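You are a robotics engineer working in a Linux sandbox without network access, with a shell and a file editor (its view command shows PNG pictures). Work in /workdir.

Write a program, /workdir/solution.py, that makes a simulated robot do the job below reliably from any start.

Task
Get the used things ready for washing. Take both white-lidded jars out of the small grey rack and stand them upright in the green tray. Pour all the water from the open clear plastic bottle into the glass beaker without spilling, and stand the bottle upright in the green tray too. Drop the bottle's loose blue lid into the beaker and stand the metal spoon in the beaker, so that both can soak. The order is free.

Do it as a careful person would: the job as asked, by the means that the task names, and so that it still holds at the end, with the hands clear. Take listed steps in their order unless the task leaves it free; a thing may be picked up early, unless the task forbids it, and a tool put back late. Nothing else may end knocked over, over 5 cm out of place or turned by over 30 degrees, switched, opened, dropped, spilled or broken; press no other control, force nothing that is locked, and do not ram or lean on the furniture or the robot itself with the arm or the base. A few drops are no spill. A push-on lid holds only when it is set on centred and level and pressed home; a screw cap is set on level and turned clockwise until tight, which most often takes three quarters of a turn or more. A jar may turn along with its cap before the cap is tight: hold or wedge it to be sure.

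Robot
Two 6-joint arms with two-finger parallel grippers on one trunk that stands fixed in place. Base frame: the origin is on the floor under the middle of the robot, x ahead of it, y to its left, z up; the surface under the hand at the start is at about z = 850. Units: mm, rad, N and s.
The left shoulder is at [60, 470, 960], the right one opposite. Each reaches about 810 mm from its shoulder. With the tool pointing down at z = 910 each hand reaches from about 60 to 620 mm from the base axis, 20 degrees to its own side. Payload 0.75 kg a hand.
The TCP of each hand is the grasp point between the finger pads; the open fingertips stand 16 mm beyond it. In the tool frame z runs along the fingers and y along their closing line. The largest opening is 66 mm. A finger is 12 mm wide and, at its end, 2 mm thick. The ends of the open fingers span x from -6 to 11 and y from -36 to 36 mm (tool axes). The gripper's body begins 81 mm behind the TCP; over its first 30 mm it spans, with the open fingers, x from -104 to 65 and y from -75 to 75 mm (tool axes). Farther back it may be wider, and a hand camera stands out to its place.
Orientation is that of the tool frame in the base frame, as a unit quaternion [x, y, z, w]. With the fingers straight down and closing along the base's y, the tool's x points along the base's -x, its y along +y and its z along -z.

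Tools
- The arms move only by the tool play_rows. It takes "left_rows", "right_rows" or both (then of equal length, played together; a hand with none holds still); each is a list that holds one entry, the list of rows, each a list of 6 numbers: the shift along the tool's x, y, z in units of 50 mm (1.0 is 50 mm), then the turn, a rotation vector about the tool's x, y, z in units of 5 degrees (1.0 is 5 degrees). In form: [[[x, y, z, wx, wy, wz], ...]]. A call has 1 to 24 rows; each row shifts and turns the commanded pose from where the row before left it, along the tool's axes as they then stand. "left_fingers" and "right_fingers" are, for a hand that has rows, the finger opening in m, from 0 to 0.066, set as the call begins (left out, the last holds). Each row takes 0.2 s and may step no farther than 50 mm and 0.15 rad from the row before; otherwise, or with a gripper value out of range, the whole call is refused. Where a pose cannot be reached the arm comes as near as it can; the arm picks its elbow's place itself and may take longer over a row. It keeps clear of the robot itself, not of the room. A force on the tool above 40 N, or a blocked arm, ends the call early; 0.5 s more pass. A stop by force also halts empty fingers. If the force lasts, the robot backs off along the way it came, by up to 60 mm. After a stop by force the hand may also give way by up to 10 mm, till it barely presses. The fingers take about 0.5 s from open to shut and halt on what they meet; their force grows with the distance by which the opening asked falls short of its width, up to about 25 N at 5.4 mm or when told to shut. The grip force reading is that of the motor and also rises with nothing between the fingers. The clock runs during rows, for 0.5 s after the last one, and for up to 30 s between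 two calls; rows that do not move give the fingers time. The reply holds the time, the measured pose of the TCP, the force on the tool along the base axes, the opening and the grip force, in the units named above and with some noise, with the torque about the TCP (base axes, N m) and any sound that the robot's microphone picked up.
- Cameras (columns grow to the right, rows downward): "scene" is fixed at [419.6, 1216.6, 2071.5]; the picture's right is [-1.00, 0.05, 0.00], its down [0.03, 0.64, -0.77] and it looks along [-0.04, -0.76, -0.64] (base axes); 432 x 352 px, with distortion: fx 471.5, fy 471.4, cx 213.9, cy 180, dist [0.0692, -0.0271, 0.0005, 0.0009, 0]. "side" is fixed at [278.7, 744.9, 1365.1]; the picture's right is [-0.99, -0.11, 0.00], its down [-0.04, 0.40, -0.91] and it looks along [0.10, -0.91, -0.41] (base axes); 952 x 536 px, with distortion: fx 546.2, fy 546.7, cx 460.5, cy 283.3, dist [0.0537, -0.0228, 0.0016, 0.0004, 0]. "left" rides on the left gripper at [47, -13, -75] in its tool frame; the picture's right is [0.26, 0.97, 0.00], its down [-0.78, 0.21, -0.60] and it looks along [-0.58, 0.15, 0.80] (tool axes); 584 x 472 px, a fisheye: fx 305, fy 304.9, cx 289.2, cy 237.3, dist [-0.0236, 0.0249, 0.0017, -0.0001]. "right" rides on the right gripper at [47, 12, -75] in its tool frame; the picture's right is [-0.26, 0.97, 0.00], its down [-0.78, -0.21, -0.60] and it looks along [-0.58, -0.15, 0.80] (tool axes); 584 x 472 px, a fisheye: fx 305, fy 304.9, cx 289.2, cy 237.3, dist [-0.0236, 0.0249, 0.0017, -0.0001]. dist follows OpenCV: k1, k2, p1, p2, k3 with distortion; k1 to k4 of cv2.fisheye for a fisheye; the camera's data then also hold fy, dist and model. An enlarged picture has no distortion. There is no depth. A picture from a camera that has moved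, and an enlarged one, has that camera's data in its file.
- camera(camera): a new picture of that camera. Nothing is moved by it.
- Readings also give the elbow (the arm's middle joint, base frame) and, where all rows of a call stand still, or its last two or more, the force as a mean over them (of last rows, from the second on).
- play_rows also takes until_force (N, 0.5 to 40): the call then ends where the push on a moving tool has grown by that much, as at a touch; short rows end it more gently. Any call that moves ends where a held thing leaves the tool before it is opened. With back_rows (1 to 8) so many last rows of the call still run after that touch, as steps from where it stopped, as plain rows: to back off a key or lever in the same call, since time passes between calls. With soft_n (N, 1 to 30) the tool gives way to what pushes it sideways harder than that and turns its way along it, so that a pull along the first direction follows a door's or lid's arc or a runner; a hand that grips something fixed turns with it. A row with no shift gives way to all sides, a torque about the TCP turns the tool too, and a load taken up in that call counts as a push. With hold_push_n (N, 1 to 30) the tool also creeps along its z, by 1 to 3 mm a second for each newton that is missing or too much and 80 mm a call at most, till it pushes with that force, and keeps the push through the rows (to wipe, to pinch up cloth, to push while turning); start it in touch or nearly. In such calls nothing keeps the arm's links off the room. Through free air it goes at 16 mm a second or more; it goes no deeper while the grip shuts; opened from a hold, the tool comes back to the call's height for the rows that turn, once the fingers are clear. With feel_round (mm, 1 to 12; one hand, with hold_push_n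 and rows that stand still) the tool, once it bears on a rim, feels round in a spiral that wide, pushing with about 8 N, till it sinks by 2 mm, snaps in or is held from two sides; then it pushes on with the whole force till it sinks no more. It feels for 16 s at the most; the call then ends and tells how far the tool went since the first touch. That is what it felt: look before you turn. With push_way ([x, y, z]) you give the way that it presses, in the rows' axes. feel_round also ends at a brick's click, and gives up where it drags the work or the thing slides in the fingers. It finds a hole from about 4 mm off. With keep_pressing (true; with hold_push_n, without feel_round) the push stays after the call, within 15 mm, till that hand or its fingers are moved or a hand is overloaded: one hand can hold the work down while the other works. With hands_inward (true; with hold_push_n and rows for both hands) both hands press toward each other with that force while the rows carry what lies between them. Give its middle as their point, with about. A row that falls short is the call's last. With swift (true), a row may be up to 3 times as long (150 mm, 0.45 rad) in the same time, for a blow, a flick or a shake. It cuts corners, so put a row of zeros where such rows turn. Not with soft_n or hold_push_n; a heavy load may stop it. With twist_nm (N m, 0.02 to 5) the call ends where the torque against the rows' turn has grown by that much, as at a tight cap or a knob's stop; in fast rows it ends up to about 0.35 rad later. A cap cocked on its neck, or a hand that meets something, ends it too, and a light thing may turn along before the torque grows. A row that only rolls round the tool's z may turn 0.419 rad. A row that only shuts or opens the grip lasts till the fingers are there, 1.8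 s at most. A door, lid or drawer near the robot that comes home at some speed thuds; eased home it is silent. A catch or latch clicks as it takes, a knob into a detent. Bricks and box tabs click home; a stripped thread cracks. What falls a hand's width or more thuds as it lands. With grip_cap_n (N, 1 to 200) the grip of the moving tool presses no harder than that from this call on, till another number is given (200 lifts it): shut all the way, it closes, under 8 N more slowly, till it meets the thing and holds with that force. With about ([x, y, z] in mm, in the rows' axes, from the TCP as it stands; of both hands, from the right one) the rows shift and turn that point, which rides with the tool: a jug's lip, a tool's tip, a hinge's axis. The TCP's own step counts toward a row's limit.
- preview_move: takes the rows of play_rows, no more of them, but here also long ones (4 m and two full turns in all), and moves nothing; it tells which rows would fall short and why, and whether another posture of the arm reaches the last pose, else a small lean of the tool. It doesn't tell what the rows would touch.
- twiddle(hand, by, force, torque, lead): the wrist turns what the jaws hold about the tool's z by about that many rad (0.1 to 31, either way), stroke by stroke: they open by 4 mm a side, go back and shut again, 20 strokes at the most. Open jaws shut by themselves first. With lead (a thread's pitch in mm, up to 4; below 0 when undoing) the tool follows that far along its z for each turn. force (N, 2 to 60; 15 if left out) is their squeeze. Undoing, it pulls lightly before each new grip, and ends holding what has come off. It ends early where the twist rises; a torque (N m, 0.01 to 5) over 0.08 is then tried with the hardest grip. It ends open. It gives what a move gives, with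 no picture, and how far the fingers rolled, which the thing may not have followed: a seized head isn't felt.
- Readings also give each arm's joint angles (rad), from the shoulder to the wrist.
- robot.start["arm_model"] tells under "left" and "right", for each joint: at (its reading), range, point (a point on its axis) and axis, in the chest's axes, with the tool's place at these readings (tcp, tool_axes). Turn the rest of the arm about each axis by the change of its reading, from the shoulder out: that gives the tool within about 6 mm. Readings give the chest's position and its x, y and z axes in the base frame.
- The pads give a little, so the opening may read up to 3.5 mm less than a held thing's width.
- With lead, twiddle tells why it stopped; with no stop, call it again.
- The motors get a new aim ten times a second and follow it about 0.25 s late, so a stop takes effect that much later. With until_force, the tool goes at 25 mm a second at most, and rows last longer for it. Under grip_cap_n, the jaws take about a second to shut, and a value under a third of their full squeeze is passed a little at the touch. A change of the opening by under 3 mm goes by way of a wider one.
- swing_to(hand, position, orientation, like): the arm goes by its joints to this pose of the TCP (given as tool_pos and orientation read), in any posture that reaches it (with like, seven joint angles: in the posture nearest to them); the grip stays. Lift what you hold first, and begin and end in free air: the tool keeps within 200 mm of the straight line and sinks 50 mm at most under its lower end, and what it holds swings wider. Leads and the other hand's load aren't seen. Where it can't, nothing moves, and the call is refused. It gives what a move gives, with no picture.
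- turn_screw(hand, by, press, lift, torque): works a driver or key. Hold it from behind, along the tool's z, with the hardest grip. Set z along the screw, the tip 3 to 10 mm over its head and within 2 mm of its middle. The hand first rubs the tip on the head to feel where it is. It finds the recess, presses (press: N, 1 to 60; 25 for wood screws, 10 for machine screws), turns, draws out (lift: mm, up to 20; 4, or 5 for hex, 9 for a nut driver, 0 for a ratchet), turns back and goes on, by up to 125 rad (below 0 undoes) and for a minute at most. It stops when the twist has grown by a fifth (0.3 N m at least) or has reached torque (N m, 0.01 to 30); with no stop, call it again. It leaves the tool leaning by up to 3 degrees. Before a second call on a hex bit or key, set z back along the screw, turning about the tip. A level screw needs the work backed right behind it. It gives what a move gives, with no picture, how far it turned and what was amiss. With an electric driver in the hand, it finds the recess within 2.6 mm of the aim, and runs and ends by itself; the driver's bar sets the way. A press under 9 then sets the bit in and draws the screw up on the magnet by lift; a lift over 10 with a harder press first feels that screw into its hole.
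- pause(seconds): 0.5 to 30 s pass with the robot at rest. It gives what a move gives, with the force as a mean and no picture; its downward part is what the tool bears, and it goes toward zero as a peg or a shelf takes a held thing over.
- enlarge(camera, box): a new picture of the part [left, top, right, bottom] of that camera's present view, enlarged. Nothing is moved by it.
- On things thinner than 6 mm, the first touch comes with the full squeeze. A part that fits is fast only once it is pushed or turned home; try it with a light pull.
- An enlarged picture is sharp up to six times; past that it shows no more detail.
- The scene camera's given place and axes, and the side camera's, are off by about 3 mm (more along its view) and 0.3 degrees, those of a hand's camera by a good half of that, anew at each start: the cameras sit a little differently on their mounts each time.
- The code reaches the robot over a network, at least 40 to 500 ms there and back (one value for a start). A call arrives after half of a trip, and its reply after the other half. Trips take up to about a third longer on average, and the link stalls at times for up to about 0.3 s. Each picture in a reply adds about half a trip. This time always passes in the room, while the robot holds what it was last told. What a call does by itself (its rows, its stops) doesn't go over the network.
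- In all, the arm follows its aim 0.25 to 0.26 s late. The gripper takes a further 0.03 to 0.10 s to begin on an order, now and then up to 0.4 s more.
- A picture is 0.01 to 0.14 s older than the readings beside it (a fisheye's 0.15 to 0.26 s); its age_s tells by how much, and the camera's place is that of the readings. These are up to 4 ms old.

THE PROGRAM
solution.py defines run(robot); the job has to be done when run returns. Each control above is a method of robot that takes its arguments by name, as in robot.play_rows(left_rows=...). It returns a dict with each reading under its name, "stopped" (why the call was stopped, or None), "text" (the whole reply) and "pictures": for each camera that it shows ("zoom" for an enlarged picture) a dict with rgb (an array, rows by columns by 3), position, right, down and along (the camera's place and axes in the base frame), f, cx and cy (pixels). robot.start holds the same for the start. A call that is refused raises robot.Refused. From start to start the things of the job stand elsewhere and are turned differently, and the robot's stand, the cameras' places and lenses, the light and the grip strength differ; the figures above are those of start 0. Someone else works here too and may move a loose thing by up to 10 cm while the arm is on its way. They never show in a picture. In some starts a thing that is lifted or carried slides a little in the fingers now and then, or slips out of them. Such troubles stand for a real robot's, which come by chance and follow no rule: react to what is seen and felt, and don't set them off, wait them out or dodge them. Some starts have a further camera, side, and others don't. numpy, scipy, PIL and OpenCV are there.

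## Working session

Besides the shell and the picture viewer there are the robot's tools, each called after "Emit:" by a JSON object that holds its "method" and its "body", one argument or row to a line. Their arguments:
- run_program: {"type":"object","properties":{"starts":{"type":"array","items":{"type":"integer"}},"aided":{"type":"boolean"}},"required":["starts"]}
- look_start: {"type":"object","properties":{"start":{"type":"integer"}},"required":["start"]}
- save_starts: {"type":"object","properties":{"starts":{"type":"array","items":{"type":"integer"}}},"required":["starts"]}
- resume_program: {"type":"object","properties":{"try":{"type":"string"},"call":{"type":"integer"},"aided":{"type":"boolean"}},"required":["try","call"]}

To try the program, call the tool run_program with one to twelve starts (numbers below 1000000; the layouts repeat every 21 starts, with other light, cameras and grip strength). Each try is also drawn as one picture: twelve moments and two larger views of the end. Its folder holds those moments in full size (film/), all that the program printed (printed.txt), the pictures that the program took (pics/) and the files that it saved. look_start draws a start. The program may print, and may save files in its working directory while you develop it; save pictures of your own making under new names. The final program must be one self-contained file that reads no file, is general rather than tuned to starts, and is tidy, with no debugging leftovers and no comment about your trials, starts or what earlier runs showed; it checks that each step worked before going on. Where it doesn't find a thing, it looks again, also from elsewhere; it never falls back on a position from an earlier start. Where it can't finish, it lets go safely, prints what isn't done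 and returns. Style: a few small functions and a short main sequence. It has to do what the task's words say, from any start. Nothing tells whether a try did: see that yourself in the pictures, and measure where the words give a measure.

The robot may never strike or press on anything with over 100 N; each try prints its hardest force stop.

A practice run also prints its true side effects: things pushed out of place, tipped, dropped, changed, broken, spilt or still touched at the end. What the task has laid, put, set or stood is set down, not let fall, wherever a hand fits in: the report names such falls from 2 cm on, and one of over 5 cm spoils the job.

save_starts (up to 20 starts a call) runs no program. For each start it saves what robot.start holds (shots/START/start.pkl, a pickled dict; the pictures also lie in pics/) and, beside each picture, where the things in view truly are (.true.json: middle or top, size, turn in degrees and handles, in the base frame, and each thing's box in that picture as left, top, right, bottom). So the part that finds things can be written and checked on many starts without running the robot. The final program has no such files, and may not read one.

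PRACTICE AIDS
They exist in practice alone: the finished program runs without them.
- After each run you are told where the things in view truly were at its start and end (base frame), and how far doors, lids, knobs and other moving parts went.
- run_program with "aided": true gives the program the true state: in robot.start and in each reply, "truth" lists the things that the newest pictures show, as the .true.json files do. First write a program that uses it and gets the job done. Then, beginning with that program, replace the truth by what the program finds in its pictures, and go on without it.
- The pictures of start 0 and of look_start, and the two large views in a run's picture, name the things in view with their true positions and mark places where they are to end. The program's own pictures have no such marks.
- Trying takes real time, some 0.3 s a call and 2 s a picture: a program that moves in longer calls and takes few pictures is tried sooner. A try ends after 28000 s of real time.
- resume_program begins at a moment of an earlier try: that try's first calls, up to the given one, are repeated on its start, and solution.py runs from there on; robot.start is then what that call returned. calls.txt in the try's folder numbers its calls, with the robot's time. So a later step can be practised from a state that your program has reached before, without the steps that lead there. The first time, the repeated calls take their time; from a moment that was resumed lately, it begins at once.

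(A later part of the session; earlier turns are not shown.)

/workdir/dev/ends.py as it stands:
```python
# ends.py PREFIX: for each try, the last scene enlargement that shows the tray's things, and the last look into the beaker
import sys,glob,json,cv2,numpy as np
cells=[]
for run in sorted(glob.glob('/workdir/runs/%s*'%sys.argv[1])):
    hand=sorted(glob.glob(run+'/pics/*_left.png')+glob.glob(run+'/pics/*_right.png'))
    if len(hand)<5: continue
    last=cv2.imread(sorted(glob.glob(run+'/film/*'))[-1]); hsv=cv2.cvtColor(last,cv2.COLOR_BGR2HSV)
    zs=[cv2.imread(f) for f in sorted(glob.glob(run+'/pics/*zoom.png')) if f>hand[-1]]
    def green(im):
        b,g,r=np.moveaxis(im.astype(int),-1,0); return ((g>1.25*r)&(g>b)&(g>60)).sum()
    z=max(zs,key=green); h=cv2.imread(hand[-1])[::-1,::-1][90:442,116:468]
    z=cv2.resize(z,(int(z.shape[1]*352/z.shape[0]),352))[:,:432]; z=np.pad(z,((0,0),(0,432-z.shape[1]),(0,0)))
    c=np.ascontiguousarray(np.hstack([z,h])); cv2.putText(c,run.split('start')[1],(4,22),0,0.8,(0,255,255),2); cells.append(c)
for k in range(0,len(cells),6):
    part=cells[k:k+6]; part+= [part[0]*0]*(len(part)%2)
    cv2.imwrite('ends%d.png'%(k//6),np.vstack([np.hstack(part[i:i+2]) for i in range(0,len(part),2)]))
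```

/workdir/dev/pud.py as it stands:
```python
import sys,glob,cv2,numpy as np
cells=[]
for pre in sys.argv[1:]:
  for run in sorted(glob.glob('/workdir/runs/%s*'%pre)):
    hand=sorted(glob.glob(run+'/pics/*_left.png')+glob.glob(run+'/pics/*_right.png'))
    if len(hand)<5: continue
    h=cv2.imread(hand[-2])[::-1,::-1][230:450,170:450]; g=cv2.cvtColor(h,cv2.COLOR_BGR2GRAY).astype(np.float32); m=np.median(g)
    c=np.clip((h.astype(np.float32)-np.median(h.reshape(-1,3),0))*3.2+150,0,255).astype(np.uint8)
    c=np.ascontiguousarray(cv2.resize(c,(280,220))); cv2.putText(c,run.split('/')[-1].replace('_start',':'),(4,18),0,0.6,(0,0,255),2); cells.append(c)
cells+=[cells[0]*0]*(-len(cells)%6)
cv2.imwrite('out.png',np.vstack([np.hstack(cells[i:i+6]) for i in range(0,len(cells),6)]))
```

```bash
cd /workdir; cmp solution.py dev/final018.py && echo same; wc -l solution.py; cd dev; python3 ends.py 040; python3 pud.py 040; ls -la ends0.png ends1.png out.png; ls /workdir
```

```text
same
1301 solution.py
-rw-r--r-- 1 agent agent 2570035 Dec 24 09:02 ends0.png
-rw-r--r-- 1 agent agent 2565719 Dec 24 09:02 ends1.png
-rw-r--r-- 1 agent agent  859755 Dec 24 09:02 out.png
dev
pics
runs
shots
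solution.py
start0
```

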